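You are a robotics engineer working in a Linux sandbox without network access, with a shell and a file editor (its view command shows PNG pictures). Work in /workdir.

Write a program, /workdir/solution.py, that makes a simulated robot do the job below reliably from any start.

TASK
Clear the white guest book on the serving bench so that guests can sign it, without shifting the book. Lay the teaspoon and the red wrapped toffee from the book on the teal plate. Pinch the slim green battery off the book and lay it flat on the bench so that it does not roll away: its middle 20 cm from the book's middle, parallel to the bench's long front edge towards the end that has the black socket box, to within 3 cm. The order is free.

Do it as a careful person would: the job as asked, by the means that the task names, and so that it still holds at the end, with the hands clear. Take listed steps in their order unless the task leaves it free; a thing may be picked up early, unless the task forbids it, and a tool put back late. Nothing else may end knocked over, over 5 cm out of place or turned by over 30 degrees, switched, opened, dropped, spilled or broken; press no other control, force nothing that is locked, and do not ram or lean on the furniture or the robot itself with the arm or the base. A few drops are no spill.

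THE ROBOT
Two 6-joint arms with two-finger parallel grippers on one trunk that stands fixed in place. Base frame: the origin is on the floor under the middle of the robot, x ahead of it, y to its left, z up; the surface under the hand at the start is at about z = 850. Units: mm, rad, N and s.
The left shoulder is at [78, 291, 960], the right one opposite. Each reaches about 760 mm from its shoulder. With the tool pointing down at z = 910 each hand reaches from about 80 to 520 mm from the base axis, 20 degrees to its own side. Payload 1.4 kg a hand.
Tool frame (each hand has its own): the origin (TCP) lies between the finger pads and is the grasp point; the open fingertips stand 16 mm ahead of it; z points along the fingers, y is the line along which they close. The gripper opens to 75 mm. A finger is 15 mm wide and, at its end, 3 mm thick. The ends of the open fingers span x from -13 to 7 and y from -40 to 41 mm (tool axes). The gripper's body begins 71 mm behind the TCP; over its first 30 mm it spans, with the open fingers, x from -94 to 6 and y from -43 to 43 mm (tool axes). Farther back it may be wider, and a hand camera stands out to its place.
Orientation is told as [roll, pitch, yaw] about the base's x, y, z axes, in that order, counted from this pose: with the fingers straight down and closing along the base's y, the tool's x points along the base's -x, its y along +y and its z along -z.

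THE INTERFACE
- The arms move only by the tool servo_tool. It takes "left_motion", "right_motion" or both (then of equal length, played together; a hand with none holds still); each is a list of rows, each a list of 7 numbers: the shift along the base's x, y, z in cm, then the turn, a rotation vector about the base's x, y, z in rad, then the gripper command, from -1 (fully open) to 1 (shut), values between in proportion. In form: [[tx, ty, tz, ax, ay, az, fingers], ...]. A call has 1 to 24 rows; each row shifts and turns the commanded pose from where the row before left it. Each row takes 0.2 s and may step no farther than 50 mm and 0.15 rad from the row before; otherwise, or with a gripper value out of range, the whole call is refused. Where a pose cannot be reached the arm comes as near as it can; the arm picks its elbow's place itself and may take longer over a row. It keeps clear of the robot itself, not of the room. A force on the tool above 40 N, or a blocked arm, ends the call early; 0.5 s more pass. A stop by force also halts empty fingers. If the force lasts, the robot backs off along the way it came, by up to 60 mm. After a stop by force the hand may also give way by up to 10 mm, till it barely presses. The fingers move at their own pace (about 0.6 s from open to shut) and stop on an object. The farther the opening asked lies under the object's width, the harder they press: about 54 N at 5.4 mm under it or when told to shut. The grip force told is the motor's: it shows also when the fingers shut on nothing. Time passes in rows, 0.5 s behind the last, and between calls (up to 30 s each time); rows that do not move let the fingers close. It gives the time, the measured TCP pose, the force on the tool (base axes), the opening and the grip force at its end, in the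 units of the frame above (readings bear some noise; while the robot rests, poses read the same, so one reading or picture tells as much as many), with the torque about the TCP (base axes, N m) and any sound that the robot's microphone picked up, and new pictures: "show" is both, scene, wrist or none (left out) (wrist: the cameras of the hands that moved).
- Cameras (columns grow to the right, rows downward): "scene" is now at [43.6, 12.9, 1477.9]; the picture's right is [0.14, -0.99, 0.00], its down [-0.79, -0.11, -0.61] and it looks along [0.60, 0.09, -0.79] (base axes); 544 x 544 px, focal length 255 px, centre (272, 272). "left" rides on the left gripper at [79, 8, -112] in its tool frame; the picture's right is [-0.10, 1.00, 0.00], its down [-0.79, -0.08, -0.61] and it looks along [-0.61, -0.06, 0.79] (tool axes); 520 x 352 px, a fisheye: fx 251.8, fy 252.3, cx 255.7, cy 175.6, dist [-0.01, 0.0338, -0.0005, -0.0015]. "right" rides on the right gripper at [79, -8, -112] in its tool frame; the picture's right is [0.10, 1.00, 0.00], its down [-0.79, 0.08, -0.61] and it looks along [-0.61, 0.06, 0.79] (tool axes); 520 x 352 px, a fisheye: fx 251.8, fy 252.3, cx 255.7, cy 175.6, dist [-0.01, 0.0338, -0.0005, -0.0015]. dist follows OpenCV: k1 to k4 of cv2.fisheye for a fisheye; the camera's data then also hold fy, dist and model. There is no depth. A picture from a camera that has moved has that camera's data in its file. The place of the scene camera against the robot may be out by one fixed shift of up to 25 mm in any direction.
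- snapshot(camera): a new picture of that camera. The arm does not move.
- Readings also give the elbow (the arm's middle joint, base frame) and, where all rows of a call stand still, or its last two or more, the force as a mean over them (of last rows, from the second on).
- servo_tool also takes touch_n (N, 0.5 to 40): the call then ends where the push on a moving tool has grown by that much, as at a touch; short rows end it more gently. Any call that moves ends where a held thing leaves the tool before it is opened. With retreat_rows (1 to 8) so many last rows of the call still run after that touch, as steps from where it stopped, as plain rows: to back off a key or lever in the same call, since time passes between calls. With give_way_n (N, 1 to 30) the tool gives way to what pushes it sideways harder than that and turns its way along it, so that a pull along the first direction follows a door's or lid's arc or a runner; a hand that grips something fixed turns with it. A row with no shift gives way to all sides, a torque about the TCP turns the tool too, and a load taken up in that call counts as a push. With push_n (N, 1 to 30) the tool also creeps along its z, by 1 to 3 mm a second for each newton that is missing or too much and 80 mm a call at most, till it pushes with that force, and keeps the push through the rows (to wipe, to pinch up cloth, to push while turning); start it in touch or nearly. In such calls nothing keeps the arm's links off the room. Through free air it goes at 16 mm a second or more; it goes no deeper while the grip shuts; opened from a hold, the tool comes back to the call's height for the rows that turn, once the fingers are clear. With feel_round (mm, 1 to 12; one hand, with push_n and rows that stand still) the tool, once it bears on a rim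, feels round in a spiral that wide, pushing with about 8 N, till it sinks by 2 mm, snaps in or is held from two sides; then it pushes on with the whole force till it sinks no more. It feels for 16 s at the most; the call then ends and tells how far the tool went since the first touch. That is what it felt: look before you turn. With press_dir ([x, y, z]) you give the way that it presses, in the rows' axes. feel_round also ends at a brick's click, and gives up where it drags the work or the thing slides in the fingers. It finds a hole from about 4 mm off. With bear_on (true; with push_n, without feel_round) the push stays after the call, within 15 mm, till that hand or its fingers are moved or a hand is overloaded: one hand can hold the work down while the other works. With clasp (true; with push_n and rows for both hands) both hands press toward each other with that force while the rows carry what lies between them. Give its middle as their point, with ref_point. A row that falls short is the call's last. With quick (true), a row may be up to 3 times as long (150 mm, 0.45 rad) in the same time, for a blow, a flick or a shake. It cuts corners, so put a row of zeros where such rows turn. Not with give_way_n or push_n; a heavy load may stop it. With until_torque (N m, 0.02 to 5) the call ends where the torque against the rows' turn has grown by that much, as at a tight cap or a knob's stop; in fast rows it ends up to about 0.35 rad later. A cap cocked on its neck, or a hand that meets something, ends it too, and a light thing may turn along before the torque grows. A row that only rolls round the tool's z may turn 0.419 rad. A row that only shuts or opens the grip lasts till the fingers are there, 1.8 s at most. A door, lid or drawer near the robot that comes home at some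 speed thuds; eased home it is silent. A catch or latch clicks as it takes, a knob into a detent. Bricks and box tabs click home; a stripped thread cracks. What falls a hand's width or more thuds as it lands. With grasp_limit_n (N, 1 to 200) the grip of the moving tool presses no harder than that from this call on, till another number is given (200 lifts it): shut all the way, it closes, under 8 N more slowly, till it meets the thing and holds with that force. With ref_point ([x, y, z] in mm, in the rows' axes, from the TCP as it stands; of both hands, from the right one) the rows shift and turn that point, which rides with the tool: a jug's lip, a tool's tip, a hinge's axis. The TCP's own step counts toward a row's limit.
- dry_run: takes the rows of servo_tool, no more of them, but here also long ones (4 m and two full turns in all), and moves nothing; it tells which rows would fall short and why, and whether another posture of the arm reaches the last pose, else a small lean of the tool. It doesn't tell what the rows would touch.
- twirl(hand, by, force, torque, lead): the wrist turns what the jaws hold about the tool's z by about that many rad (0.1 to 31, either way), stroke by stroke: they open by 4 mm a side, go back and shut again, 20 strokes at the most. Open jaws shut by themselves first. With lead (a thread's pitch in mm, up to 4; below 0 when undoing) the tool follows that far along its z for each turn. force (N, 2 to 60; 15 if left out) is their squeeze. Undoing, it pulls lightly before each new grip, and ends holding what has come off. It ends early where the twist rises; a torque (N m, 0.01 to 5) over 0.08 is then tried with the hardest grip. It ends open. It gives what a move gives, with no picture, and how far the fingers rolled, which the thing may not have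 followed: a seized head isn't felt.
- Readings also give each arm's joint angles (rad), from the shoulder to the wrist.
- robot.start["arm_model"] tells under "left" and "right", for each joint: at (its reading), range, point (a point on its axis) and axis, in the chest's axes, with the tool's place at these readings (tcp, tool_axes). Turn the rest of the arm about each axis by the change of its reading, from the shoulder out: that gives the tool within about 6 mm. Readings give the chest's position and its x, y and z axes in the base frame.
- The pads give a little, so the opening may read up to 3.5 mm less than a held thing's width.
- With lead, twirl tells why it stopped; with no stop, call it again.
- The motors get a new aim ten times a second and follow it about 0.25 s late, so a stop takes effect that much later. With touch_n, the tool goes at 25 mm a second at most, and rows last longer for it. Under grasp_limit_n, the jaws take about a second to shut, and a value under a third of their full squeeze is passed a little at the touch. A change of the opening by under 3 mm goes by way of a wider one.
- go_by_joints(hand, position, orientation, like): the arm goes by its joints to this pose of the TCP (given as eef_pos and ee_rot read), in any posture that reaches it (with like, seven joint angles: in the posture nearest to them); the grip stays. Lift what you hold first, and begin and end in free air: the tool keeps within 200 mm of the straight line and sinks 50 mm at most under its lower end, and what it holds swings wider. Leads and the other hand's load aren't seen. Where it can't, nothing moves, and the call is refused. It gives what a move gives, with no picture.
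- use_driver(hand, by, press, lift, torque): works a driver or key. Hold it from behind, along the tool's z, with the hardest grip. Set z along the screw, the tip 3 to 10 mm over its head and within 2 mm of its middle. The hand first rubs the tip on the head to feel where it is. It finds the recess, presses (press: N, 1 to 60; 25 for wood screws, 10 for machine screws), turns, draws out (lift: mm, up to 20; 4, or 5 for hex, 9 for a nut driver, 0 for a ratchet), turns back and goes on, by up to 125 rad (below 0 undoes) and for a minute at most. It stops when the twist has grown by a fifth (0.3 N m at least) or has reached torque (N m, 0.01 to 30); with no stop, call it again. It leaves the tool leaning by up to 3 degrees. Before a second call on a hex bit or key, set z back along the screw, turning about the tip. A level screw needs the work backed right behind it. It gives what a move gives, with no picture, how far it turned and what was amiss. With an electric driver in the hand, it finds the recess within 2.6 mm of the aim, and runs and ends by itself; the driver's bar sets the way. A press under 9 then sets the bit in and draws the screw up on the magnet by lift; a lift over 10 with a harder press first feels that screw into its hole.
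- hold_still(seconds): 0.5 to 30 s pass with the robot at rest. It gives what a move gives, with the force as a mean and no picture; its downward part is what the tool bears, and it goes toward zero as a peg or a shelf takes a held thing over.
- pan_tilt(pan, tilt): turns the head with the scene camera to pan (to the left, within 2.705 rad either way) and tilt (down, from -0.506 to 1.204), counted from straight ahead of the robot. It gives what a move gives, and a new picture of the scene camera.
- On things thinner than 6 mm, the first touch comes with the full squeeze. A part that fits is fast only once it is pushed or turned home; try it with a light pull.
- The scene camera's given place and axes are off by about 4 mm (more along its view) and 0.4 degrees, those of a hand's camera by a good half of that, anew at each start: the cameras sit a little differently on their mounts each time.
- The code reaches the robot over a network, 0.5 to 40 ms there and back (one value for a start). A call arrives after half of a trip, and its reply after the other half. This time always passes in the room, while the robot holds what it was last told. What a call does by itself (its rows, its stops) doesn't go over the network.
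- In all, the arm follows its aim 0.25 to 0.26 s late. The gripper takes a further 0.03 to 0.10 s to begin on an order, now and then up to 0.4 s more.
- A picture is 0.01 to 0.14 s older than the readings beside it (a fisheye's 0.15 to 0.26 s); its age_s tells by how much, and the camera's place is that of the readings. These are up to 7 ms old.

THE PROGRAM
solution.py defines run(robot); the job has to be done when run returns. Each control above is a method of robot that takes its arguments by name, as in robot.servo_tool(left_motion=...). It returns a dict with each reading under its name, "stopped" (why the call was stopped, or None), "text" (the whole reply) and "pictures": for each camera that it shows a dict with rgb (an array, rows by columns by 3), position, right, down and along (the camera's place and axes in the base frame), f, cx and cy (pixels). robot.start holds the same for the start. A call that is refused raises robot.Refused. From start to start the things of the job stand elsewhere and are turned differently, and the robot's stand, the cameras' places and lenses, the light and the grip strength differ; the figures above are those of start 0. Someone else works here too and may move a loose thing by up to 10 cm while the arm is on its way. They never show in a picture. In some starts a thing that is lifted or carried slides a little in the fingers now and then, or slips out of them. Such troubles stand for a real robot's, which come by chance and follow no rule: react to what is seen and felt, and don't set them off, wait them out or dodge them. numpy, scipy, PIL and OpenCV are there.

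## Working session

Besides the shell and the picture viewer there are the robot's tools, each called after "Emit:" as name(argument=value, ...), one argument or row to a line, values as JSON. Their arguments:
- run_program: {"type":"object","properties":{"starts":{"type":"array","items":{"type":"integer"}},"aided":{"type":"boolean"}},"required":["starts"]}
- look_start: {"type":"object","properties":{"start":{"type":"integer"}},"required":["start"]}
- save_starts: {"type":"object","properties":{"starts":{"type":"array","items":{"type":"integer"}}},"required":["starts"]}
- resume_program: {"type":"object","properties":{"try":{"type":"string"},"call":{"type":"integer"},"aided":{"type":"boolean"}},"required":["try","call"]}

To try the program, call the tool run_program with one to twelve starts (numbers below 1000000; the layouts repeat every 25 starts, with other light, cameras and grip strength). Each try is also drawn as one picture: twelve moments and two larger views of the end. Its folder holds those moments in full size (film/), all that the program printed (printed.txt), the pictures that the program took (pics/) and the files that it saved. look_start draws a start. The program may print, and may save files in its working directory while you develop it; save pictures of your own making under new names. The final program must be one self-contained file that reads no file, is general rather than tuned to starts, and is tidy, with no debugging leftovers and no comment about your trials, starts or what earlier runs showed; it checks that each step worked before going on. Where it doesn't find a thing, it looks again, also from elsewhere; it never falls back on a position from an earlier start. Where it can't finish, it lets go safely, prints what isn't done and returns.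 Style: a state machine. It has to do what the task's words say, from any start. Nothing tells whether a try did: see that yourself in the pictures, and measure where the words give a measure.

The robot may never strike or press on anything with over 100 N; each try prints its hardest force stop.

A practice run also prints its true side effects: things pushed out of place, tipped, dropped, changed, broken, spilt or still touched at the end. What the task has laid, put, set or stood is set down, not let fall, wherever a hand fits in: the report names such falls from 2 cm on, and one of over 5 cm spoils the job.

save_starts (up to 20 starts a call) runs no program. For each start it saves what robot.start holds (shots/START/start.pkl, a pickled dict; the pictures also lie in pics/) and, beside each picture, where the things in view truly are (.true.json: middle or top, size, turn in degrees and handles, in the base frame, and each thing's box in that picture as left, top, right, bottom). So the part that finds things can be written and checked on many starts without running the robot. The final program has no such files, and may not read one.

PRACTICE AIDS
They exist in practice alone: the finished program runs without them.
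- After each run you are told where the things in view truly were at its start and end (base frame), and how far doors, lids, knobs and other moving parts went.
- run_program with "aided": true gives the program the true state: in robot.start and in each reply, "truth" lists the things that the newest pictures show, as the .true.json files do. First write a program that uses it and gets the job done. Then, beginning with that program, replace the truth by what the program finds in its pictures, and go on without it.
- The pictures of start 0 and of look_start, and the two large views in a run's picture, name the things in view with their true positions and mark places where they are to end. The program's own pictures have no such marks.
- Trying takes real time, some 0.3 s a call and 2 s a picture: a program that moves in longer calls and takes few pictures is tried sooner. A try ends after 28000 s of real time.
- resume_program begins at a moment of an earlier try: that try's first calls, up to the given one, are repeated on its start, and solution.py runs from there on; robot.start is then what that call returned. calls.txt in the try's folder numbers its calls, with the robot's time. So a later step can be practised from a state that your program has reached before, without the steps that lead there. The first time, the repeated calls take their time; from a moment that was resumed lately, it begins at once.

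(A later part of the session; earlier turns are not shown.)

Emit:
run_program(
  starts=[19,16,21,1,12,6],
  aided=true,
)

```text
start 19: the program ran to its end; ended at 100 s after 64 calls; force stops 0; side effects: none; picture: runs/028_start19/film.png
truly, at the start (base frame, mm): teaspoon middle [512.0, 95.0, 868.0], turned 0.0 degrees; side plate middle [520.0, 240.0, 860.0], turned 0.0 degrees; wrapped toffee middle [512.0, 40.0, 867.0], turned 0.0 degrees; aa battery middle [512.0, -35.0, 868.0], turned 0.0 degrees; serving bench left end top [510.0, 0.0, 850.0], turned 0.0 degrees; tea bag middle [675.0, -440.0, 853.0]; guest book middle [512.0, 25.0, 855.0], turned 0.0 degrees; tea bag middle [665.0, -515.0, 853.0]; top serving bench drawer middle [657.0, -300.0, 660.0], slid to 0.0 (shut 0.0, open 638.0); kitchen scale tare button middle [674.0, 290.0, 869.0], slid to -0.0 (shut 0.0, open 2.0); mug middle [730.0, -590.0, 897.0], turned -110.0 degrees
truly, at the end (base frame, mm): teaspoon middle [512.0, 95.0, 868.0], turned 0.0 degrees; side plate middle [520.0, 240.0, 860.0], turned 0.0 degrees; wrapped toffee middle [518.0, 196.0, 864.0], turned 12.0 degrees; aa battery middle [512.0, -37.0, 868.0], turned 0.0 degrees; serving bench left end top [510.0, 0.0, 850.0], turned 0.0 degrees; tea bag middle [665.0, -515.0, 853.0]; tea bag middle [675.0, -440.0, 853.0]; kitchen scale tare button middle [674.0, 290.0, 869.0], slid to -0.0 (shut 0.0, open 2.0)
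truly, parts that move: top serving bench drawer slides from 0 (shut) to 638 (open) mm: 0 at the start, 0 to 0 on the way, 0 at the end; kitchen scale tare button slides from 0 (shut) to 2 (open) mm: -0 at the start, -0 to -0 on the way, -0 at the end; white lantern door turns from 0 (shut) to 120 (open) degrees: 0 at the start, 0 to 0 on the way, 0 at the end; white lantern carry ring turns from 0 (shut) to 95 (open) degrees: 0 at the start, 0 to 0 on the way, 0 at the end; left serving bench door turns from 0 (shut) to 108 (open) degrees: 0 at the start, 0 to 0 on the way, 0 at the end
DROP toffee outside book 56.5 from plate 56.1 [516.0, 184.0, 864.0] 12.0 90
carry: test drop
Not done: battery, teaspoon

start 16: the program ran to its end; ended at 274 s after 106 calls; force stops 0; side effects: wrapped toffee was let fall 3 cm into its place; picture: runs/028_start16/film.png
truly, at the start (base frame, mm): teaspoon middle [459.0, 104.0, 868.0], turned 0.0 degrees; side plate middle [432.0, 258.0, 860.0], turned 177.0 degrees; wrapped toffee middle [459.0, 49.0, 867.0], turned 0.0 degrees; aa battery middle [459.0, -26.0, 868.0], turned 0.0 degrees; serving bench left end top [460.0, 50.0, 850.0], turned 0.0 degrees; tea bag middle [625.0, -390.0, 853.0]; tea bag middle [615.0, -465.0, 853.0]; top serving bench drawer middle [607.0, -250.0, 660.0], slid to 0.0 (shut 0.0, open 638.0); guest book middle [459.0, 34.0, 855.0], turned 0.0 degrees; mug middle [680.0, -540.0, 897.0], turned -110.0 degrees; milk jug middle [780.0, -380.0, 900.0], turned -100.0 degrees; sugar bowl middle [800.0, -230.0, 878.0], turned 0.0 degrees; mug middle [660.0, -670.0, 897.0], turned -60.0 degrees; kitchen scale tare button middle [624.0, 340.0, 869.0], slid to -0.0 (shut 0.0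, open 2.0)
truly, at the end (base frame, mm): teaspoon middle [459.0, 104.0, 868.0], turned 0.0 degrees; side plate middle [432.0, 258.0, 860.0], turned 177.0 degrees; aa battery middle [459.0, -28.0, 868.0], turned 0.0 degrees; serving bench left end top [460.0, 50.0, 850.0], turned 0.0 degrees; tea bag middle [615.0, -465.0, 853.0]; tea bag middle [625.0, -390.0, 853.0]; mug middle [680.0, -540.0, 897.0], turned -110.0 degrees; mug middle [660.0, -670.0, 897.0], turned -60.0 degrees; kitchen scale middle [710.0, 395.0, 859.0], turned -90.0 degrees
truly, parts that move: top serving bench drawer slides from 0 (shut) to 638 (open) mm: 0 at the start, 0 to 0 on the way, 0 at the end; kitchen scale tare button slides from 0 (shut) to 2 (open) mm: -0 at the start, -0 to -0 on the way, -0 at the end; white lantern door turns from 0 (shut) to 120 (open) degrees: 0 at the start, 0 to 0 on the way, 0 at the end; white lantern carry ring turns from 0 (shut) to 95 (open) degrees: 0 at the start, 0 to 0 on the way, 0 at the end; cream candle button slides from 0 (shut) to 2 (open) mm: -0 at the start, -0 to -0 on the way, -0 at the end
DROP toffee outside book 23.5 from plate 98.7 [444.0, 160.0, 856.0] 5.0 180
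carry: test drop
approach: the toffee needs another plan
approach: the toffee needs another plan
approach: the toffee needs another plan
approach: the toffee isn't where it was
Not done: battery, teaspoon, toffee

start 21: the program ran to its end; ended at 368 s after 137 calls; force stops 0; side effects: none; picture: runs/028_start21/film.png
truly, at the start (base frame, mm): teaspoon middle [564.0, 91.0, 868.0], turned 0.0 degrees; side plate middle [549.0, 260.0, 860.0], turned 73.0 degrees; wrapped toffee middle [564.0, 36.0, 867.0], turned 0.0 degrees; aa battery middle [564.0, -39.0, 868.0], turned 0.0 degrees; serving bench left end top [560.0, 0.0, 850.0], turned 0.0 degrees; guest book middle [564.0, 21.0, 855.0], turned 0.0 degrees
truly, at the end (base frame, mm): teaspoon middle [564.0, 91.0, 868.0], turned 0.0 degrees; side plate middle [549.0, 260.0, 860.0], turned 73.0 degrees; wrapped toffee middle [552.0, 152.0, 856.0], turned 1.0 degrees; aa battery middle [564.0, -39.0, 868.0], turned 0.0 degrees; serving bench left end top [560.0, 0.0, 850.0], turned 0.0 degrees
truly, parts that move: white lantern door turns from 0 (shut) to 120 (open) degrees: 0 at the start, 0 to 0 on the way, 0 at the end; white lantern carry ring turns from 0 (shut) to 95 (open) degrees: 0 at the start, 0 to 0 on the way, 0 at the end; top serving bench drawer slides from 0 (shut) to 638 (open) mm: 0 at the start, 0 to 0 on the way, 0 at the end; kitchen scale tare button slides from 0 (shut) to 2 (open) mm: -0 at the start, -0 to -0 on the way, -0 at the end
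DROP toffee outside book 28.5 from plate 108.0 [552.0, 152.0, 856.0] 1.0 0
carry: test drop
approach: the toffee doesn't keep still
approach: the toffee doesn't keep still
approach: the toffee isn't where it was
approach: the toffee doesn't keep still
approach: the toffee doesn't keep still
approach: the toffee doesn't keep still
approach: the toffee isn't where it was
Not done: battery, teaspoon, toffee

start 1: the program ran to its end; ended at 132 s after 56 calls; force stops 0; side effects: teaspoon doesn't lie flat; picture: runs/028_start1/film.png
truly, at the start (base frame, mm): teaspoon middle [557.0, 4.0, 868.0], turned 0.0 degrees; side plate middle [540.0, 178.0, 860.0], turned -102.0 degrees; wrapped toffee middle [557.0, -51.0, 867.0], turned 0.0 degrees; aa battery middle [557.0, -126.0, 868.0], turned 0.0 degrees; serving bench left end top [560.0, -50.0, 850.0], turned 0.0 degrees; guest book middle [557.0, -66.0, 855.0], turned 0.0 degrees
truly, at the end (base frame, mm): teaspoon middle [557.0, 16.0, 868.0], turned -8.0 degrees; side plate middle [540.0, 178.0, 860.0], turned -102.0 degrees; wrapped toffee middle [567.0, 78.0, 857.0], turned -20.0 degrees; aa battery middle [557.0, -124.0, 868.0], turned 0.0 degrees; serving bench left end top [560.0, -50.0, 850.0], turned 0.0 degrees
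truly, parts that move: white lantern door turns from 0 (shut) to 120 (open) degrees: 0 at the start, 0 to 0 on the way, 0 at the end; top serving bench drawer slides from 0 (shut) to 638 (open) mm: 0 at the start, 0 to 0 on the way, 0 at the end; kitchen scale tare button slides from 0 (shut) to 2 (open) mm: -0 at the start, -0 to -0 on the way, -0 at the end; white lantern carry ring turns from 0 (shut) to 95 (open) degrees: 0 at the start, 0 to 0 on the way, 0 at the end; cream candle button slides from 0 (shut) to 2 (open) mm: -0 at the start, -0 to -0 on the way, -0 at the end
DROP toffee outside book 41.5 from plate 103.6 [567.0, 78.0, 857.0] -20.0 90
carry: test drop
approach: the toffee isn't where it was
approach: the toffee isn't where it was
Not done: battery, teaspoon, toffee

start 12: the program ran to its end; ended at 93 s after 61 calls; force stops 0; side effects: none; picture: runs/028_start12/film.png
truly, at the start (base frame, mm): teaspoon middle [470.0, 99.0, 868.0], turned 0.0 degrees; side plate middle [411.0, 283.0, 860.0], turned 10.0 degrees; wrapped toffee middle [470.0, 44.0, 867.0], turned 0.0 degrees; aa battery middle [470.0, -31.0, 868.0], turned 0.0 degrees; serving bench left end top [460.0, 50.0, 850.0], turned 0.0 degrees; tea bag middle [625.0, -390.0, 853.0]; tea bag middle [615.0, -465.0, 853.0]; guest book middle [470.0, 29.0, 855.0], turned 0.0 degrees; top serving bench drawer middle [607.0, -250.0, 660.0], slid to 0.0 (shut 0.0, open 638.0); mug middle [680.0, -540.0, 897.0], turned -110.0 degrees; milk jug middle [780.0, -380.0, 900.0], turned -100.0 degrees; sugar bowl middle [800.0, -230.0, 878.0], turned 0.0 degrees; kitchen scale tare button middle [624.0, 340.0, 869.0], slid to -0.0 (shut 0.0, open 2.0); mug middle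 [660.0, -670.0, 897.0], turned -60.0 degrees
truly, at the end (base frame, mm): teaspoon middle [470.0, 99.0, 868.0], turned 0.0 degrees; side plate middle [411.0, 283.0, 860.0], turned 10.0 degrees; wrapped toffee middle [411.0, 237.0, 864.0], turned -2.0 degrees; aa battery middle [470.0, -33.0, 868.0], turned 0.0 degrees; serving bench left end top [460.0, 50.0, 850.0], turned 0.0 degrees; tea bag middle [615.0, -465.0, 853.0]; kitchen scale tare button middle [624.0, 340.0, 869.0], slid to -0.0 (shut 0.0, open 2.0); tea bag middle [625.0, -390.0, 853.0]; mug middle [680.0, -540.0, 897.0], turned -110.0 degrees; mug middle [660.0, -670.0, 897.0], turned -60.0 degrees; kitchen scale middle [710.0, 395.0, 859.0], turned -90.0 degrees
truly, parts that move: top serving bench drawer slides from 0 (shut) to 638 (open) mm: 0 at the start, 0 to 0 on the way, 0 at the end; kitchen scale tare button slides from 0 (shut) to 2 (open) mm: -0 at the start, -0 to -0 on the way, -0 at the end; white lantern door turns from 0 (shut) to 120 (open) degrees: 0 at the start, 0 to 0 on the way, 0 at the end; white lantern carry ring turns from 0 (shut) to 95 (open) degrees: 0 at the start, 0 to 0 on the way, 0 at the end; left serving bench door turns from 0 (shut) to 108 (open) degrees: 0 at the start, 0 to 0 on the way, 0 at the end
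DROP toffee outside book 95.5 from plate 56.1 [415.0, 227.0, 864.0] 52.0 90
carry: test drop
Not done: battery, teaspoon

start 6: the program ran to its end; ended at 95 s after 60 calls; force stops 0; side effects: none; picture: runs/028_start6/film.png
truly, at the start (base frame, mm): teaspoon middle [579.0, 129.0, 868.0], turned 0.0 degrees; side plate middle [531.0, 302.0, 860.0], turned -74.0 degrees; wrapped toffee middle [579.0, 74.0, 867.0], turned 0.0 degrees; aa battery middle [579.0, -1.0, 868.0], turned 0.0 degrees; serving bench left end top [560.0, 50.0, 850.0], turned 0.0 degrees; tea bag middle [725.0, -390.0, 853.0]; tea bag middle [715.0, -465.0, 853.0]; guest book middle [579.0, 59.0, 855.0], turned 0.0 degrees; top serving bench drawer middle [707.0, -250.0, 660.0], slid to 0.0 (shut 0.0, open 638.0); mug middle [780.0, -540.0, 897.0], turned -110.0 degrees
truly, at the end (base frame, mm): teaspoon middle [579.0, 129.0, 868.0], turned 0.0 degrees; side plate middle [531.0, 302.0, 860.0], turned -74.0 degrees; wrapped toffee middle [531.0, 257.0, 862.0], turned 2.0 degrees; aa battery middle [579.0, -1.0, 868.0], turned 0.0 degrees; serving bench left end top [560.0, 50.0, 850.0], turned 0.0 degrees
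truly, parts that move: top serving bench drawer slides from 0 (shut) to 638 (open) mm: 0 at the start, 0 to 0 on the way, 0 at the end; kitchen scale tare button slides from 0 (shut) to 2 (open) mm: -0 at the start, -0 to -0 on the way, -0 at the end; white lantern door turns from 0 (shut) to 120 (open) degrees: 0 at the start, 0 to 0 on the way, 0 at the end; white lantern carry ring turns from 0 (shut) to 95 (open) degrees: 0 at the start, 0 to 0 on the way, 0 at the end; left serving bench door turns from 0 (shut) to 108 (open) degrees: 0 at the start, 0 to 0 on the way, 0 at the end
DROP toffee outside book 85.5 from plate 55.0 [533.0, 247.0, 862.0] 2.0 0
carry: test drop
Not done: battery, teaspoon
```

```bash
cd /workdir && ls && cat build.sh && wc -l src/*.py && cat src/a_head.py
```

```text
build.sh
edit.py
fing.py
fing2.py
fo.py
jan.py
jan2.py
jan3.py
jan4.py
jan5.py
kin.py
mont.py
ov.py
pics
plot.py
probe_head.py
runs
shots
so.py
solution.py
solution_v23.py
src
src_v17
src_v23
start0
summ.py
t_align.py
t_cap.py
t_carry.py
t_carry2.py
t_dbg.py
t_fit.py
t_like.py
t_m2.py
t_mount.py
t_plan.py
t_plan2.py
t_plate.py
t_roll.py
t_rough.py
t_scene.py
t_score.py
t_slips.py
t_spoon.py
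tl.py
tr.py
vis0.py
#!/bin/bash
cd /workdir; cat src/a_head.py src/b_see.py src/c_arm.py src/d_plan.py src/e_job.py > solution.py
for f in "$@"; do cat src/$f.py >> solution.py; done
python3 -c "import solution" && wc -l solution.py
  179 src/a_head.py
  463 src/b_see.py
  219 src/c_arm.py
  174 src/d_plan.py
  314 src/e_job.py
   20 src/x_drop.py
   27 src/x_drop2.py
   21 src/x_hold.py
   17 src/x_level.py
   28 src/x_spoon.py
   20 src/x_sysid.py
    1 src/x_t.py
   70 src/z_debug.py
 1553 total
"""Clear the guest book: teaspoon and toffee onto the plate, battery onto the bench.

The head camera maps the bench. Each hand camera then finds its own true pose from the
outlines of book and plate, which takes out the sag and play of the arm, and guides the
pinch. Things are carried low and set down by touch. Units: mm, rad, N.
"""
from dataclasses import dataclass, replace
from enum import Enum, auto
from operator import itemgetter

import cv2
import numpy as np
from scipy.ndimage import map_coordinates
from scipy.optimize import least_squares
from scipy.spatial.transform import Rotation

BENCH_Z = 850.0
BOOK_SIZE = np.array([155.0, 205.0])
BOOK_Z = BENCH_Z + 11
PLATE_RADIUS = 99.5
PLATE_FLAT_RADIUS = 63.0
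PLATE_FLOOR_Z = BENCH_Z + 6
PLATE_RIM_Z = BENCH_Z + 20
BATTERY_OFFSET = 200.0
SOCKET_SIDE = -1        # the socket box is fixed at the bench's right end, seen from its front

FULL_GAP = 75.0
TOOL_DOWN = np.diag([-1.0, 1.0, -1.0])
UP = np.array([0.0, 0.0, 1.0])
# Sections of a finger from its tip back: tool z, least and greatest tool x, thickness.
FINGER = np.array([[16.7, -8, 7, 2.7], [-13, -26, 6.5, 8.6], [-50, -52, 6.5, 22], [-66, -66, 6.5, 27]])


@dataclass(frozen=True, eq=False)
class Kind:
    """A thing as a row of stations: place along it, half width, middle height, half height."""
    name: str
    stations: np.ndarray
    feet: tuple                 # the two places along it on which it rests
    pinches: tuple              # places along it to pinch at, the best first
    least_gap: float            # the fingers read less than this when they hold nothing
    least_score: float = 0.17   # a poorer match with a picture isn't the thing
    leeway: float = 2.2         # how far the closing fingers may push it aside
    balance: float = 0.0        # the place along it where it balances
    coloured_from: int = 0      # the first station of the part that has the thing's colour


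SPOON = Kind(
    "teaspoon",
    np.array([[-70, 2, 3, 1], [-66, 4.6, 2.5, 1], [-52, 4.7, 1.5, 1], [-19, 3, 7, 1], [12, 1.8, 12.5, 1],
              [22, 2, 12.5, 1], [26, 7, 11.5, 1], [35, 12.5, 11, 1], [46, 14.5, 10.5, 1], [58, 12, 10, 1],
              [66, 7, 10, 1], [70, 1, 10, 1]]),
    feet=(-55, 46), pinches=(10, 16, 4, -2, -10, -19, 44),
    least_gap=1.2, least_score=0.3, leeway=0.4, balance=18)
TOFFEE = Kind(
    "toffee",
    np.array([[-15, 5, 6, 4], [-10, 2.5, 6, 2], [-8, 7.5, 6, 6], [8, 7.5, 6, 6], [10, 2.5, 6, 2], [15, 5, 6, 4]]),
    feet=(-7, 7), pinches=(0, -4, 4), least_gap=4.0)
BATTERY = Kind(
    "battery",
    np.array([[-25, 7.2, 7.2, 7.2], [-11, 7.2, 7.2, 7.2], [25, 7.2, 7.2, 7.2]]),
    feet=(-20, 20), pinches=(0, -6, 6, -12, 12, -18, 18), least_gap=6.0, coloured_from=1)
KINDS = (BATTERY, SPOON, TOFFEE)


def heading(angle):
    return np.array([np.cos(angle), np.sin(angle)])


def turn2(angle):
    return np.array([[np.cos(angle), -np.sin(angle)], [np.sin(angle), np.cos(angle)]])


def wrap(angle, period=2 * np.pi):
    return (angle + period / 2) % period - period / 2


def rotation(vector):
    return cv2.Rodrigues(np.asarray(vector, float))[0]


def rotation_vector(matrix):
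    return Rotation.from_matrix(matrix).as_rotvec()


def tool_axes(tilt, yaw):
    """Fingers closing level, leaning forward by tilt in the direction yaw."""
    return rotation(yaw * UP) @ rotation([0, -tilt, 0]) @ TOOL_DOWN


def at_height(xy, z):
    xy = np.asarray(xy, float)
    return np.concatenate([xy, np.broadcast_to(z, xy.shape[:-1])[..., None]], -1)


def ramp(value, low, high):
    return np.clip((value - low) / (high - low), 0, 1)


def distance(a, b):
    return np.linalg.norm(np.subtract(a, b), axis=-1)


def outside_book(xy, book, book_yaw):
    """How far the points lie outside the book's outline; below 0 inside."""
    return (np.abs((xy - book) @ turn2(book_yaw)) - BOOK_SIZE / 2).max(-1)


@dataclass
class Thing:
    kind: Kind
    xy: np.ndarray
    yaw: float
    z: float                # the height of what it lies on, under its middle
    slope: float = 0.0      # how that rises along it

    def point(self, along):
        return self.xy + np.multiply.outer(along, heading(self.yaw))

    def ground(self, along):
        return self.z + self.slope * np.asarray(along)


class Layout:
    """What is known of the bench top."""

    def __init__(self, book, book_yaw, plate):
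        self.book, self.book_yaw, self.plate = book, book_yaw, plate
        self.edge_yaw = None        # the direction square to the front edge, into the bench
        self.edge_offset = None
        self.things = {}

    def behind_edge(self, xy):
        return xy @ heading(self.edge_yaw) - self.edge_offset

    def surface(self, xy):
        """The height of bench, book or plate at the points."""
        radius = distance(xy, self.plate)
        dish = np.interp(radius, [PLATE_FLAT_RADIUS, PLATE_RADIUS], [PLATE_FLOOR_Z, PLATE_RIM_Z])
        rest = np.where(outside_book(xy, self.book, self.book_yaw) < 0, BOOK_Z, BENCH_Z)
        return np.where(radius < PLATE_RADIUS, dish, rest)

    def laid(self, kind, xy, yaw):
        """A thing as it would rest at this place: with its weight as low as it can be."""
        along, slopes = np.linspace(*kind.stations[[0, -1], 0], 29), np.linspace(-0.4, 0.4, 81)
        _, wide, middle, high = (np.interp(along, kind.stations[:, 0], column) for column in kind.stations.T)
        keel = np.minimum(middle - high, np.abs(along[:, None] - kind.feet).min(1) ** 2 / 60)
        across = np.linspace(-1, 1, 9)[:, None]
        points = xy + np.stack(np.broadcast_arrays(along, across * wide), -1) @ turn2(yaw).T
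        least = (self.surface(points) - keel - across ** 2 * (middle - keel)).max(0)
        heights = (least - np.outer(slopes, along)).max(1)
        best = np.argmin(heights + kind.balance * slopes + np.abs(slopes))
        return Thing(kind, xy, yaw, heights[best], slopes[best])

    def top(self, xy, leave_out):
        """The height of whatever stands at the points, but for the thing of one kind."""
        height = self.surface(xy)
        for thing in self.things.values():
            if thing.kind is not leave_out:
                along, wide, middle, high = thing.kind.stations.T
                local = (xy - thing.xy) @ turn2(thing.yaw)
                s = local[..., 0]
                inside = np.abs(local[..., 1]) < np.interp(s, along, wide, -1, -1)
                tall = thing.ground(s) + np.interp(s, along, middle + high)
                height = np.where(inside, np.maximum(height, tall), height)
        return height

    def battery_goal(self):
        return self.book + BATTERY_OFFSET * heading(self.edge_yaw + SOCKET_SIDE * np.pi / 2)

    def in_place(self, kind):
        thing = self.things.get(kind)
        if thing is None:
            return False
        if kind is BATTERY:
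            return distance(thing.xy, self.battery_goal()) < 20
        return distance(thing.point(kind.feet), self.plate).max() < PLATE_FLAT_RADIUS + 8
```

```bash
cd /workdir && cat src/b_see.py
```

```text
# ---------------------------------------------------------------- seeing

class View:
    """A picture whose camera pose can be corrected by a shift and a turn about a pivot."""

    def __init__(self, picture, pivot=None):
        self.picture = picture
        self.rgb = picture["rgb"].astype(np.float32)
        self.read_origin = np.array(picture["position"], float)
        self.read_axes = np.array([picture[k] for k in ("right", "down", "along")], float).T
        self.pivot = self.read_origin.copy() if pivot is None else pivot
        self.clear = np.ones(self.rgb.shape[:2], np.float32)
        self.correct(np.zeros(6))

    def correct(self, error):
        turn = rotation(error[3:6])
        self.origin = self.pivot + error[:3] + turn @ (self.read_origin - self.pivot)
        self.axes = turn @ self.read_axes

    def pixels(self, in_camera):
        pic = self.picture
        x, y, z = np.moveaxis(in_camera, -1, 0)
        if pic.get("model") == "fisheye":
            radius = np.hypot(x, y) + 1e-9
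            angle = np.minimum(np.arctan2(radius, z), 1.5)
            scale = angle * np.polyval([*pic["dist"][::-1], 1], angle ** 2) / radius
        else:
            scale = 1 / np.maximum(z, 1e-3)
        return np.stack([pic["cx"] - 0.5 + pic["f"] * scale * x,
                         pic["cy"] - 0.5 + pic.get("fy", pic["f"]) * scale * y], -1)

    def project(self, points):
        return self.pixels((points - self.origin) @ self.axes)


class HandView(View):
    """A hand camera's picture, with the gripper masked out."""

    def __init__(self, picture, tcp, tool, gap, mount, mount_axes):
        super().__init__(picture, tcp)
        self.gap, self.mount, self.mount_axes = gap, mount, mount_axes
        self.read_origin, self.read_axes = tcp + tool @ mount, tool @ mount_axes
        self.correct(np.zeros(6))
        rows, columns = np.indices(self.clear.shape)
        hidden = np.hypot(columns - picture["cx"], rows - picture["cy"]) > 1.04 * picture["f"]
        hidden = (hidden | (rows > picture["cy"] + 0.25 * picture["f"])).astype(np.uint8)
        for side in (-1, 1):
            fill_sections(hidden, self.tool_pixels(self.finger(side)))
        self.clear = 1 - cv2.dilate(hidden, np.ones((9, 9), np.uint8)).astype(np.float32)

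    def tool_pixels(self, points, shift=0):
        return self.pixels((points - self.mount - shift) @ self.mount_axes)

    def finger(self, side):
        return np.array([[[x, side * (self.gap / 2 + y), z] for x in (far, near) for y in (0, thick)]
                         for z, far, near, thick in FINGER])

    def fitted_mount(self):
        """Where the camera truly sits on the hand, told by the fingertips' outlines, or None."""
        points, tangents, insides = [], [], []
        for side in (-1, 1):
            (far, _, inner, outer), (_, _, _, outer_back) = self.finger(side)[:2]
            for first, last, parts in ((inner, far, np.linspace(0.15, 0.4, 3)),
                                       (outer, outer_back, np.linspace(0.1, 0.7, 8)),
                                       (inner, outer, [0.4, 0.5, 0.6])):
                points += [first + part * (last - first) for part in parts]
                tangents += [(last - first) / distance(last, first)] * len(parts)
                insides += [(inner + outer_back) / 2] * len(parts)
        points, tangents, insides = map(np.array, (points, tangents, insides))
        darkness, shift = -np.log(self.rgb.mean(2) + 60), np.zeros(3)
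        for reach in (6, 3, 2):
            pixels = self.tool_pixels(points, shift)
            outward = image_normals(self.tool_pixels(points + tangents, shift) - pixels,
                                    pixels - self.tool_pixels(insides, shift))
            found, drop = find_edges([(darkness, pixels)], outward, reach)

            def misses(shift):
                return ((self.tool_pixels(points, shift) - found) * outward).sum(1)

            shift = least_squares(lambda shift: np.r_[softened(misses(shift)[drop > 0.2] / (reach / 5)),
                                                      shift / 2], shift).x
        agrees = (drop > 0.2) & (np.abs(misses(shift)) < 1)
        return self.mount + shift if agrees.reshape(2, -1).mean(1).min() > 0.8 else None


def image_normals(tangents, outward):
    normals = tangents[:, ::-1] * [1, -1] / (distance(tangents, 0)[:, None] + 1e-9)
    return normals * np.sign((normals * outward).sum(1))[:, None]


def find_edges(layers, outward, reach):
    """Where images drop most along each normal, and by how much; 0 where they are hidden.

    Each layer is an image and the pixels of an edge expected in it; all are matched together.
    Returns the pixels of the first layer's edge.
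    """
    steps, pixels = np.arange(-reach - 1.5, reach + 1.51, 0.25), layers[0][1]
    profile = sum(map_coordinates(image, (starts[:, None] + steps[:, None] * outward[:, None]).T[::-1],
                                  order=1, cval=np.nan).T for image, starts in layers)
    drop = np.nan_to_num(profile[:, :-12] - profile[:, 12:])
    near_peak = np.abs(np.arange(drop.shape[1]) - drop.argmax(1)[:, None]) <= 6
    weight = np.maximum(drop - 0.7 * drop.max(1, keepdims=True), 0) * near_peak + 1e-9
    found = pixels + ((weight @ steps[6:-6]) / weight.sum(1))[:, None] * outward
    return found, drop.max(1) * np.isfinite(profile[:, np.abs(steps) <= 3.5]).all(1)


def softened(misses):
    """Residuals in which outliers count little."""
    return np.sign(misses) * np.sqrt(np.log1p(misses ** 2))


def fill_sections(image, sections, value=1):
    """Draws the body spanned by each pair of neighbouring sections, given in pixels."""
    fixed = np.round(np.clip(sections, -4000, 4000) * 16).astype(np.int32)
    for first, second in zip(fixed, fixed[1:]):
        cv2.fillConvexPoly(image, cv2.convexHull(np.vstack([first, second])), value, cv2.LINE_8, 4)


def whiteness(rgb):
    red, green, blue = np.moveaxis(rgb + 5, -1, 0)
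    return ramp(blue / red, 0.68, 0.85) * ramp(green / red, 1.4, 1.25) * ramp(np.minimum(red, green), 55, 90)


def tealness(rgb):
    red, green, blue = np.moveaxis(rgb + 5, -1, 0)
    return ramp(np.minimum(green, blue) / red, 1.25, 1.5) * ramp(green, 35, 60)


class TopView:
    """A picture redrawn as seen from straight above, on a level plane."""

    def __init__(self, view, middle, half_size, z, step):
        self.view, self.z, self.step = view, z, step
        self.corner = np.subtract(middle, half_size)
        counts = (2 * np.broadcast_to(half_size, 2) / step).astype(int) + 1
        self.xy = self.corner + step * np.stack(np.meshgrid(*map(np.arange, counts)), -1)
        pixels = view.project(at_height(self.xy, z)).astype(np.float32)
        self.rgb = cv2.remap(view.rgb, pixels, None, cv2.INTER_LINEAR)
        self.clear = (cv2.remap(view.clear, pixels, None, cv2.INTER_LINEAR) > 0.99).astype(np.float32)

    def cells(self, points):
        """Where points of any height show in the top."""
        rays = points - self.view.origin
        hits = self.view.origin + rays * (self.z - self.view.origin[2]) / np.minimum(rays[..., 2:], -1)
        return (hits[..., :2] - self.corner) / self.step

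    def hits(self, z):
        """Where the ray through each cell meets another level."""
        origin = self.view.origin
        return origin[:2] + (self.xy - origin[:2]) * (z - origin[2]) / (self.z - origin[2])

    def likeness(self, kind, layout):
        """From 0 to 1, how far each cell stands out from its ground in a thing's colour."""
        red, green, blue = np.moveaxis(self.rgb, -1, 0)
        other = np.maximum(red, blue)
        if kind is TOFFEE:
            return self.standing_out((red - green) / (red + green + 10), 0.55)
        if kind is BATTERY:
            return self.standing_out((green - other) / (green + other + 10), 0.2)
        return self.metal(layout)

    def metal(self, layout):
        """Metal mirrors the room: it is dark on the book, dark or grey on the plate, cold on the wood."""
        red, green, blue = np.moveaxis(self.rgb, -1, 0)
        matt = cv2.morphologyEx(green, cv2.MORPH_OPEN, np.ones((int(7 / self.step) | 1,) * 2, np.uint8))
        ground = -self.ground(-matt)
        dark = np.clip((ground - green) / (0.7 * ground + 10), 0, 1)
        warmth = (red - green) / (red + green + 10)
        teal = self.ground(warmth)
        grey = ramp(teal, -0.15, -0.25) * np.clip((teal - warmth) / (0.75 * teal - 1e-3), 0, 1)
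        off_top, off_foot = (outside_book(self.hits(z), layout.book, layout.book_yaw) for z in (BOOK_Z, BENCH_Z))
        off_rim = distance(self.hits(PLATE_RIM_Z), layout.plate) - PLATE_RADIUS
        blur = 1.6 * distance(at_height(self.xy, self.z), self.view.origin) / self.view.picture["f"]
        on_wood = np.min([off_top, off_foot, off_rim], axis=0) > blur
        coldness = (blue + 8) / (red + 8)
        wood = on_wood & (self.clear > 0) & (coldness < 0.7)
        cold = on_wood * ramp(coldness / (np.median(coldness[wood]) if wood.any() else 0.5), 1.2, 1.7)
        metal = np.where(on_wood, self.standing_out(cold, 1), np.maximum(dark, grey))
        metal[(off_top > blur / 2) & (off_foot < 0)] *= 0.4
        coloured = np.maximum(ramp(warmth, 0.1, 0.5) * self.likeness(TOFFEE, layout), self.likeness(BATTERY, layout))
        return metal * ramp(coloured, 0.6, 0.35)

    def ground(self, feature):
        size = int(42 / self.step) | 1
        kernel = np.ones((size, size), np.uint8)
        smooth = cv2.blur(feature, (3, 3))
        lowest = cv2.erode(np.where(self.clear > 0, smooth, np.float32(1e3)), kernel)
        return np.minimum(cv2.dilate(np.where(lowest < 1e3, lowest, np.float32(-255)), kernel), 1)

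    def standing_out(self, feature, pure):
        ground = self.ground(feature)
        return np.clip((feature - ground) / np.maximum(pure - ground, 0.6 * pure), 0, 1)

    def search(self, likeness, outline, yaws, rim, allowed=None):
        """The best place and yaw for a flat shape, filled and with an empty rim round it."""
        reach = int((np.abs(outline).max() * 1.3 + rim) / self.step)
        evidence = (likeness - 0.3) * self.clear
        rim_kernel = cv2.getStructuringElement(cv2.MORPH_ELLIPSE, (2 * int(rim / self.step) + 1,) * 2)
        best = (-np.inf, None, None)
        for yaw in yaws:
            shape = np.zeros((2 * reach + 1,) * 2, np.uint8)
            fill_sections(shape, outline @ turn2(yaw).T / self.step + reach)
            around = cv2.dilate(shape, rim_kernel) - shape
            stamp = (shape / shape.sum() - around / around.sum()).astype(np.float32)
            score = cv2.filter2D(evidence, -1, stamp, borderType=cv2.BORDER_CONSTANT)
            if allowed is not None:
                score[~allowed] = -1
            _, peak, _, (column, row) = cv2.minMaxLoc(score)
            if peak > best[0]:
                best = (peak, self.xy[row, column].copy(), yaw)
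        return best


BOOK_OUTLINE = np.array([[[-1, -1], [-1, 1]], [[1, -1], [1, 1]]]) * BOOK_SIZE / 2
CIRCLE = heading(np.linspace(0, 2 * np.pi, 72, endpoint=False)).T
PLATE_OUTLINE = PLATE_RADIUS * CIRCLE.reshape(2, -1, 2)


def landmark_edges(book, book_yaw, plate):
    """Points on the top edges of book and plate, their outward normals, and the edges' depths."""
    normals = np.repeat([[1, 0], [0, 1], [-1, 0], [0, -1]], 24, axis=0)
    spread = np.tile(np.linspace(-0.92, 0.92, 24), 4)[:, None]
    points = book + ((normals + spread * normals[:, ::-1]) * BOOK_SIZE / 2) @ turn2(book_yaw).T
    return (np.vstack([at_height(points, BOOK_Z), at_height(plate + PLATE_RADIUS * CIRCLE, PLATE_RIM_Z)]),
            at_height(np.vstack([normals @ turn2(book_yaw).T, CIRCLE]), 0),
            np.repeat([BOOK_Z - BENCH_Z, 0], [len(points), len(CIRCLE)]))


@dataclass
class Fit:
    """What align found, and on how many points of each outline the picture agrees."""
    state: np.ndarray
    on_book: int
    on_plate: int
    off_book: int           # points of the book's outline that are in view but don't agree

    def support(self):
        return self.on_book + self.on_plate

    def sound(self):
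        return self.support() >= 30 and self.off_book <= 5 + self.on_book / 4


def rough_align(view, guess, spread):
    """Like align, but by the white of the book and the teal of the plate: coarser, from farther off."""
    angles = np.mgrid[-1:1:0.035, -0.75:0.3:0.035].reshape(2, -1).T + 1e-3
    off_axis = distance(angles, 0)[:, None]
    rays = np.c_[angles * np.sin(off_axis) / off_axis, np.cos(off_axis)]
    pixels = view.pixels(rays).astype(np.float32)[None]
    shown = cv2.remap(view.clear, pixels, None, cv2.INTER_NEAREST)[0] > 0
    colours = cv2.remap(cv2.blur(view.rgb, (5, 5)), pixels, None, cv2.INTER_LINEAR)[0][shown]
    seen = np.r_[whiteness(colours), tealness(colours)]

    def residuals(change, blur):
        state = guess + change * spread
        view.correct(state)
        ways = rays[shown] @ view.axes.T
        ranges = np.outer([BENCH_Z, BOOK_Z, PLATE_RIM_Z] - view.origin[2], 1 / np.minimum(ways[:, 2], -0.05))
        hits = view.origin[:2] + ranges[..., None] * ways[:, :2]
        outside = np.array([outside_book(hits[:2], state[6:8], state[8]).min(0),
                            distance(hits[2], state[9:]) - PLATE_RADIUS])
        blurs = blur * np.maximum(ranges[1], 50) ** 1.5 / 150 ** 0.5
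        return np.r_[0.5 - 0.5 * np.tanh(outside / blurs).ravel() - seen, 0.7 * change]

    change = np.zeros(len(guess))
    for blur in (0.08, 0.03):
        change = least_squares(residuals, change, args=(blur,), max_nfev=15).x
    return guess + change * spread


def align(view, guess, spread, start):
    """Fits the outlines of book and plate to a picture, beginning at start.

    The unknowns are the camera's error (6), the book's place and yaw (3) and the plate's
    place (2), each held to its guess within its spread.
    """
    red, green, blue = np.where(view.clear > 0, np.moveaxis(view.rgb, -1, 0), np.nan)
    blueness = blue - red

    def edges(state):
        view.correct(state)
        return landmark_edges(state[6:8], state[8], state[9:])

    state = start
    for reach in (14, 8, 4, 3) if isinstance(view, HandView) else (5, 3):
        points, normals, depths = edges(state)
        pixels = view.project(points)
        outward = image_normals(view.project(points + np.cross(UP, normals)) - pixels,
                                view.project(points + normals) - pixels)
        side_shown = ((view.project(points - np.outer(depths, UP)) - pixels) * outward).sum(1)
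        feet = pixels + np.maximum(side_shown, 0)[:, None] * outward
        found, drop = find_edges([(green, pixels), (blueness, feet)], outward, reach)
        good = drop > 18

        def misses(change):
            points = edges(guess + change * spread)[0]
            return ((view.project(points) - found) * outward).sum(1)

        def residuals(change):
            return np.r_[softened(misses(change)[good] / max(0.6, reach / 6)), 0.7 * change]

        change = least_squares(residuals, (state - guess) / spread, max_nfev=25).x
        state = guess + change * spread
    agrees = good & (np.abs(misses(change)) < 1.3)
    on_book, on_plate = agrees[:-len(CIRCLE)].sum(), agrees[-len(CIRCLE):].sum()
    return Fit(state, on_book, on_plate, np.count_nonzero(drop[:-len(CIRCLE)]) - on_book)


def locate_hand(view, layout, error, closely):
    """Fits a hand's error and the plate's place to its picture; closely if the error is about known."""
    shift, turn = (4, 0.02) if closely else (12, 0.055)
    guess = np.r_[error, layout.book, layout.book_yaw, layout.plate]
    spread = np.array([shift] * 3 + [turn] * 3 + [0.01, 0.01, 1e-4, 6, 6])
    fit = align(view, guess, spread, rough_align(view, guess, spread))
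    if fit.on_plate < 25:
        view.correct(fit.state)
        top = TopView(view, layout.plate, 240, PLATE_RIM_Z, 2.5)
        score, plate, _ = top.search(tealness(top.rgb), PLATE_OUTLINE, [0], 15,
                                     distance(top.xy, layout.plate) < 130)
        if score > 0.45:
            guess[9:] = plate
            fit = max(fit, align(view, guess, spread, np.r_[fit.state[:9], plate]), key=Fit.support)
    return locate_hand(view, layout, error, False) if closely and not fit.sound() else fit


def body_sections(thing):
    along, wide, middle, high = thing.kind.stations.T
    ring = CIRCLE[::6] * np.c_[wide, high][:, None] + np.c_[0 * middle, middle][:, None]
    across, height = np.moveaxis(ring, -1, 0)
    return at_height(thing.point(along)[:, None] + np.multiply.outer(across, heading(thing.yaw + np.pi / 2)),
                     thing.ground(along)[:, None] + height)


def fit_thing(view, layout, guess):
    """Moves a thing's model until it covers its image. Returns it with a score from 0 to 1."""
    kind = guess.kind
    length = kind.stations[-1, 0]
    top = TopView(view, guess.xy, length + 45, guess.z + 6, 0.5 if isinstance(view, HandView) else 1.0)
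    likeness = top.likeness(kind, layout)
    evidence = (likeness - 0.42) * top.clear

    def placed(offset):
        return replace(guess, xy=guess.xy + turn2(guess.yaw) @ offset[:2], yaw=guess.yaw + offset[2] / length)

    def covered(thing):
        mask, sections = np.zeros(evidence.shape, np.uint8), top.cells(body_sections(thing))
        fill_sections(mask, sections[kind.coloured_from:])
        if (view.origin[:2] - thing.xy) @ heading(thing.yaw) < 0:
            fill_sections(mask, sections[:kind.coloured_from + 1], 0)
        return mask

    def merit(offset, image):
        mask = covered(placed(offset))
        return cv2.mean(image, mask)[0] * cv2.countNonZero(mask)

    offset, moves = np.zeros(3), np.vstack([np.eye(3), [[0, 0.6, 0.6], [0, 0.6, -0.6]]])
    for stride in (4, 2, 1, 0.5, 0.25):
        image = cv2.GaussianBlur(evidence, (0, 0), max(stride, 0.5) / top.step)
        best = merit(offset, image)
        for _ in range(6):
            trials = offset + stride * np.vstack([moves, -moves])
            merits = [merit(trial, image) for trial in trials]
            if max(merits) <= best:
                break
            best, offset = max(merits), trials[np.argmax(merits)]
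    thing = placed(offset)
    mask = covered(thing)
    around = cv2.dilate(mask, np.ones((2 * int(7 / top.step) + 1,) * 2, np.uint8)) - mask
    shown, shown_around = mask * top.clear > 0, around * top.clear > 0
    if shown.sum() < 0.4 * mask.sum() + 1 or not shown_around.any():
        return thing, 0.0
    if kind is BATTERY and not isinstance(view, HandView):
        thing = point_cap_backward(top, thing)
    return thing, likeness[shown].mean() - likeness[shown_around].mean()


def point_cap_backward(top, battery):
    """The green part alone doesn't tell at which end the silver cap is: looks at both."""
    cap_end, green_start, green_end = BATTERY.stations[:, 0]
    flipped = replace(battery, xy=battery.point(green_start + green_end), yaw=battery.yaw + np.pi)

    def contrast(thing):
        cap, left = thing.point(np.linspace(cap_end + 1, green_start - 4, 8)), heading(thing.yaw + np.pi / 2)
        lines = np.array([at_height(cap + aside * left, thing.z + height)
                          for aside, height in ((-14, 6), (14, 6), (-4, 9), (0, 10), (4, 9))])
        colours = cv2.remap(top.rgb, top.cells(lines).astype(np.float32), None, cv2.INTER_LINEAR)
        return distance(colours[:2, None], colours[2:]).min(0).mean()

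    return max((battery, flipped), key=contrast)


def find_thing(view, layout, kind, middle, half_size):
    """Looks for a thing on the bench top within a window. Returns the best match and its score."""
    top = TopView(view, middle, half_size, BOOK_Z + 4, 2.0)
    along, wide = kind.stations[kind.coloured_from:, :2].T
    outline = np.stack([np.c_[along, -wide], np.c_[along, wide]], 1)
    yaws = np.linspace(0, 2 * np.pi, 60, endpoint=False) if kind is SPOON else np.arange(12) * np.pi / 12
    lies_on = np.maximum(whiteness(top.rgb), tealness(top.rgb))
    lies_on = np.maximum(lies_on, (top.rgb[..., 0] > top.rgb[..., 2] + 15) & (top.rgb[..., 1] > 45))
    shown = cv2.blur(top.clear, (25, 25))
    allowed = (cv2.blur(lies_on * top.clear, (25, 25)) > 0.55 * shown) & (layout.behind_edge(top.xy) > 0)
    if kind is SPOON:       # other things on the bench are grey too
        allowed &= np.minimum(outside_book(top.xy, layout.book, layout.book_yaw),
                              distance(top.xy, layout.plate) - PLATE_RADIUS) < 130
    score, xy, yaw = top.search(top.likeness(kind, layout), outline, yaws, 8, allowed)
    if score < 0.08:
        return None, 0.0
    if kind is not SPOON and kind in layout.things:
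        known = layout.things[kind]
        if abs(wrap(yaw - known.yaw)) > np.pi / 2:
            xy, yaw = xy + (along[0] + along[-1]) * heading(yaw), yaw + np.pi
    return settle_thing(view, layout, layout.laid(kind, xy, yaw))


def settle_thing(view, layout, guess):
    """Fits a thing, and again as long as its new place gives it another height."""
    for _ in range(3):
        thing, score = fit_thing(view, layout, guess)
        guess = layout.laid(thing.kind, thing.xy, thing.yaw)
        if abs(guess.z - thing.z) < 1:
            break
    return thing, score


def find_front_edge(view, layout):
    """The bench's front edge is the long, straight step from dark to bright before the book."""
    depths, spread = np.arange(-330.0, -BOOK_SIZE[0] / 2 - 8), np.linspace(-330, 330, 67)
    grid = np.stack(np.meshgrid(depths, spread, indexing="ij"), -1)
    best = (15, None, None)
    for yaw in np.radians(np.arange(-30, 30.1, 0.5)):
        pixels = view.project(at_height(layout.book + grid @ turn2(yaw).T, BENCH_Z)).astype(np.float32)
        strip = cv2.remap(view.rgb, pixels, None, cv2.INTER_LINEAR)[..., 1]
        rise = np.minimum(strip[6:] - strip[:-6], 90).mean(1)
        if rise.max() > best[0]:
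            best = (rise.max(), yaw, layout.book @ heading(yaw) + depths[rise.argmax() + 3])
    return best[1:]


def map_bench(picture):
    """Finds book, plate, front edge and things in a head picture. Returns a Layout or None."""
    view = View(picture)
    top = TopView(view, (520, 0), (300, 600), BOOK_Z, 3.0)
    book_score, book, yaw = top.search(whiteness(top.rgb), BOOK_OUTLINE, np.radians(np.arange(-90, 90, 5)), 15)
    plate_score, plate, _ = top.search(tealness(top.rgb), PLATE_OUTLINE, [0], 15)
    if min(book_score, plate_score) < 0.4:
        return None
    spread = np.array([0.01, 0.01, 12, 0.004, 0.004, 0.0001, 20, 20, 0.2, 20, 20])
    guess = np.r_[np.zeros(6), book, yaw, plate]
    fit = align(view, guess, spread, guess)
    if fit.on_book < 55 or fit.on_plate < 40:
        return None
    layout = Layout(fit.state[6:8], fit.state[8], fit.state[9:])
    layout.edge_yaw, layout.edge_offset = find_front_edge(view, layout)
    if layout.edge_yaw is None:
        return None
    middle = layout.book + (130 - layout.behind_edge(layout.book)) * heading(layout.edge_yaw)
    for kind in KINDS:
        thing, score = find_thing(view, layout, kind, middle, (210, 470))
        if score > kind.least_score:
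            layout.things[kind] = thing
    return layout
```

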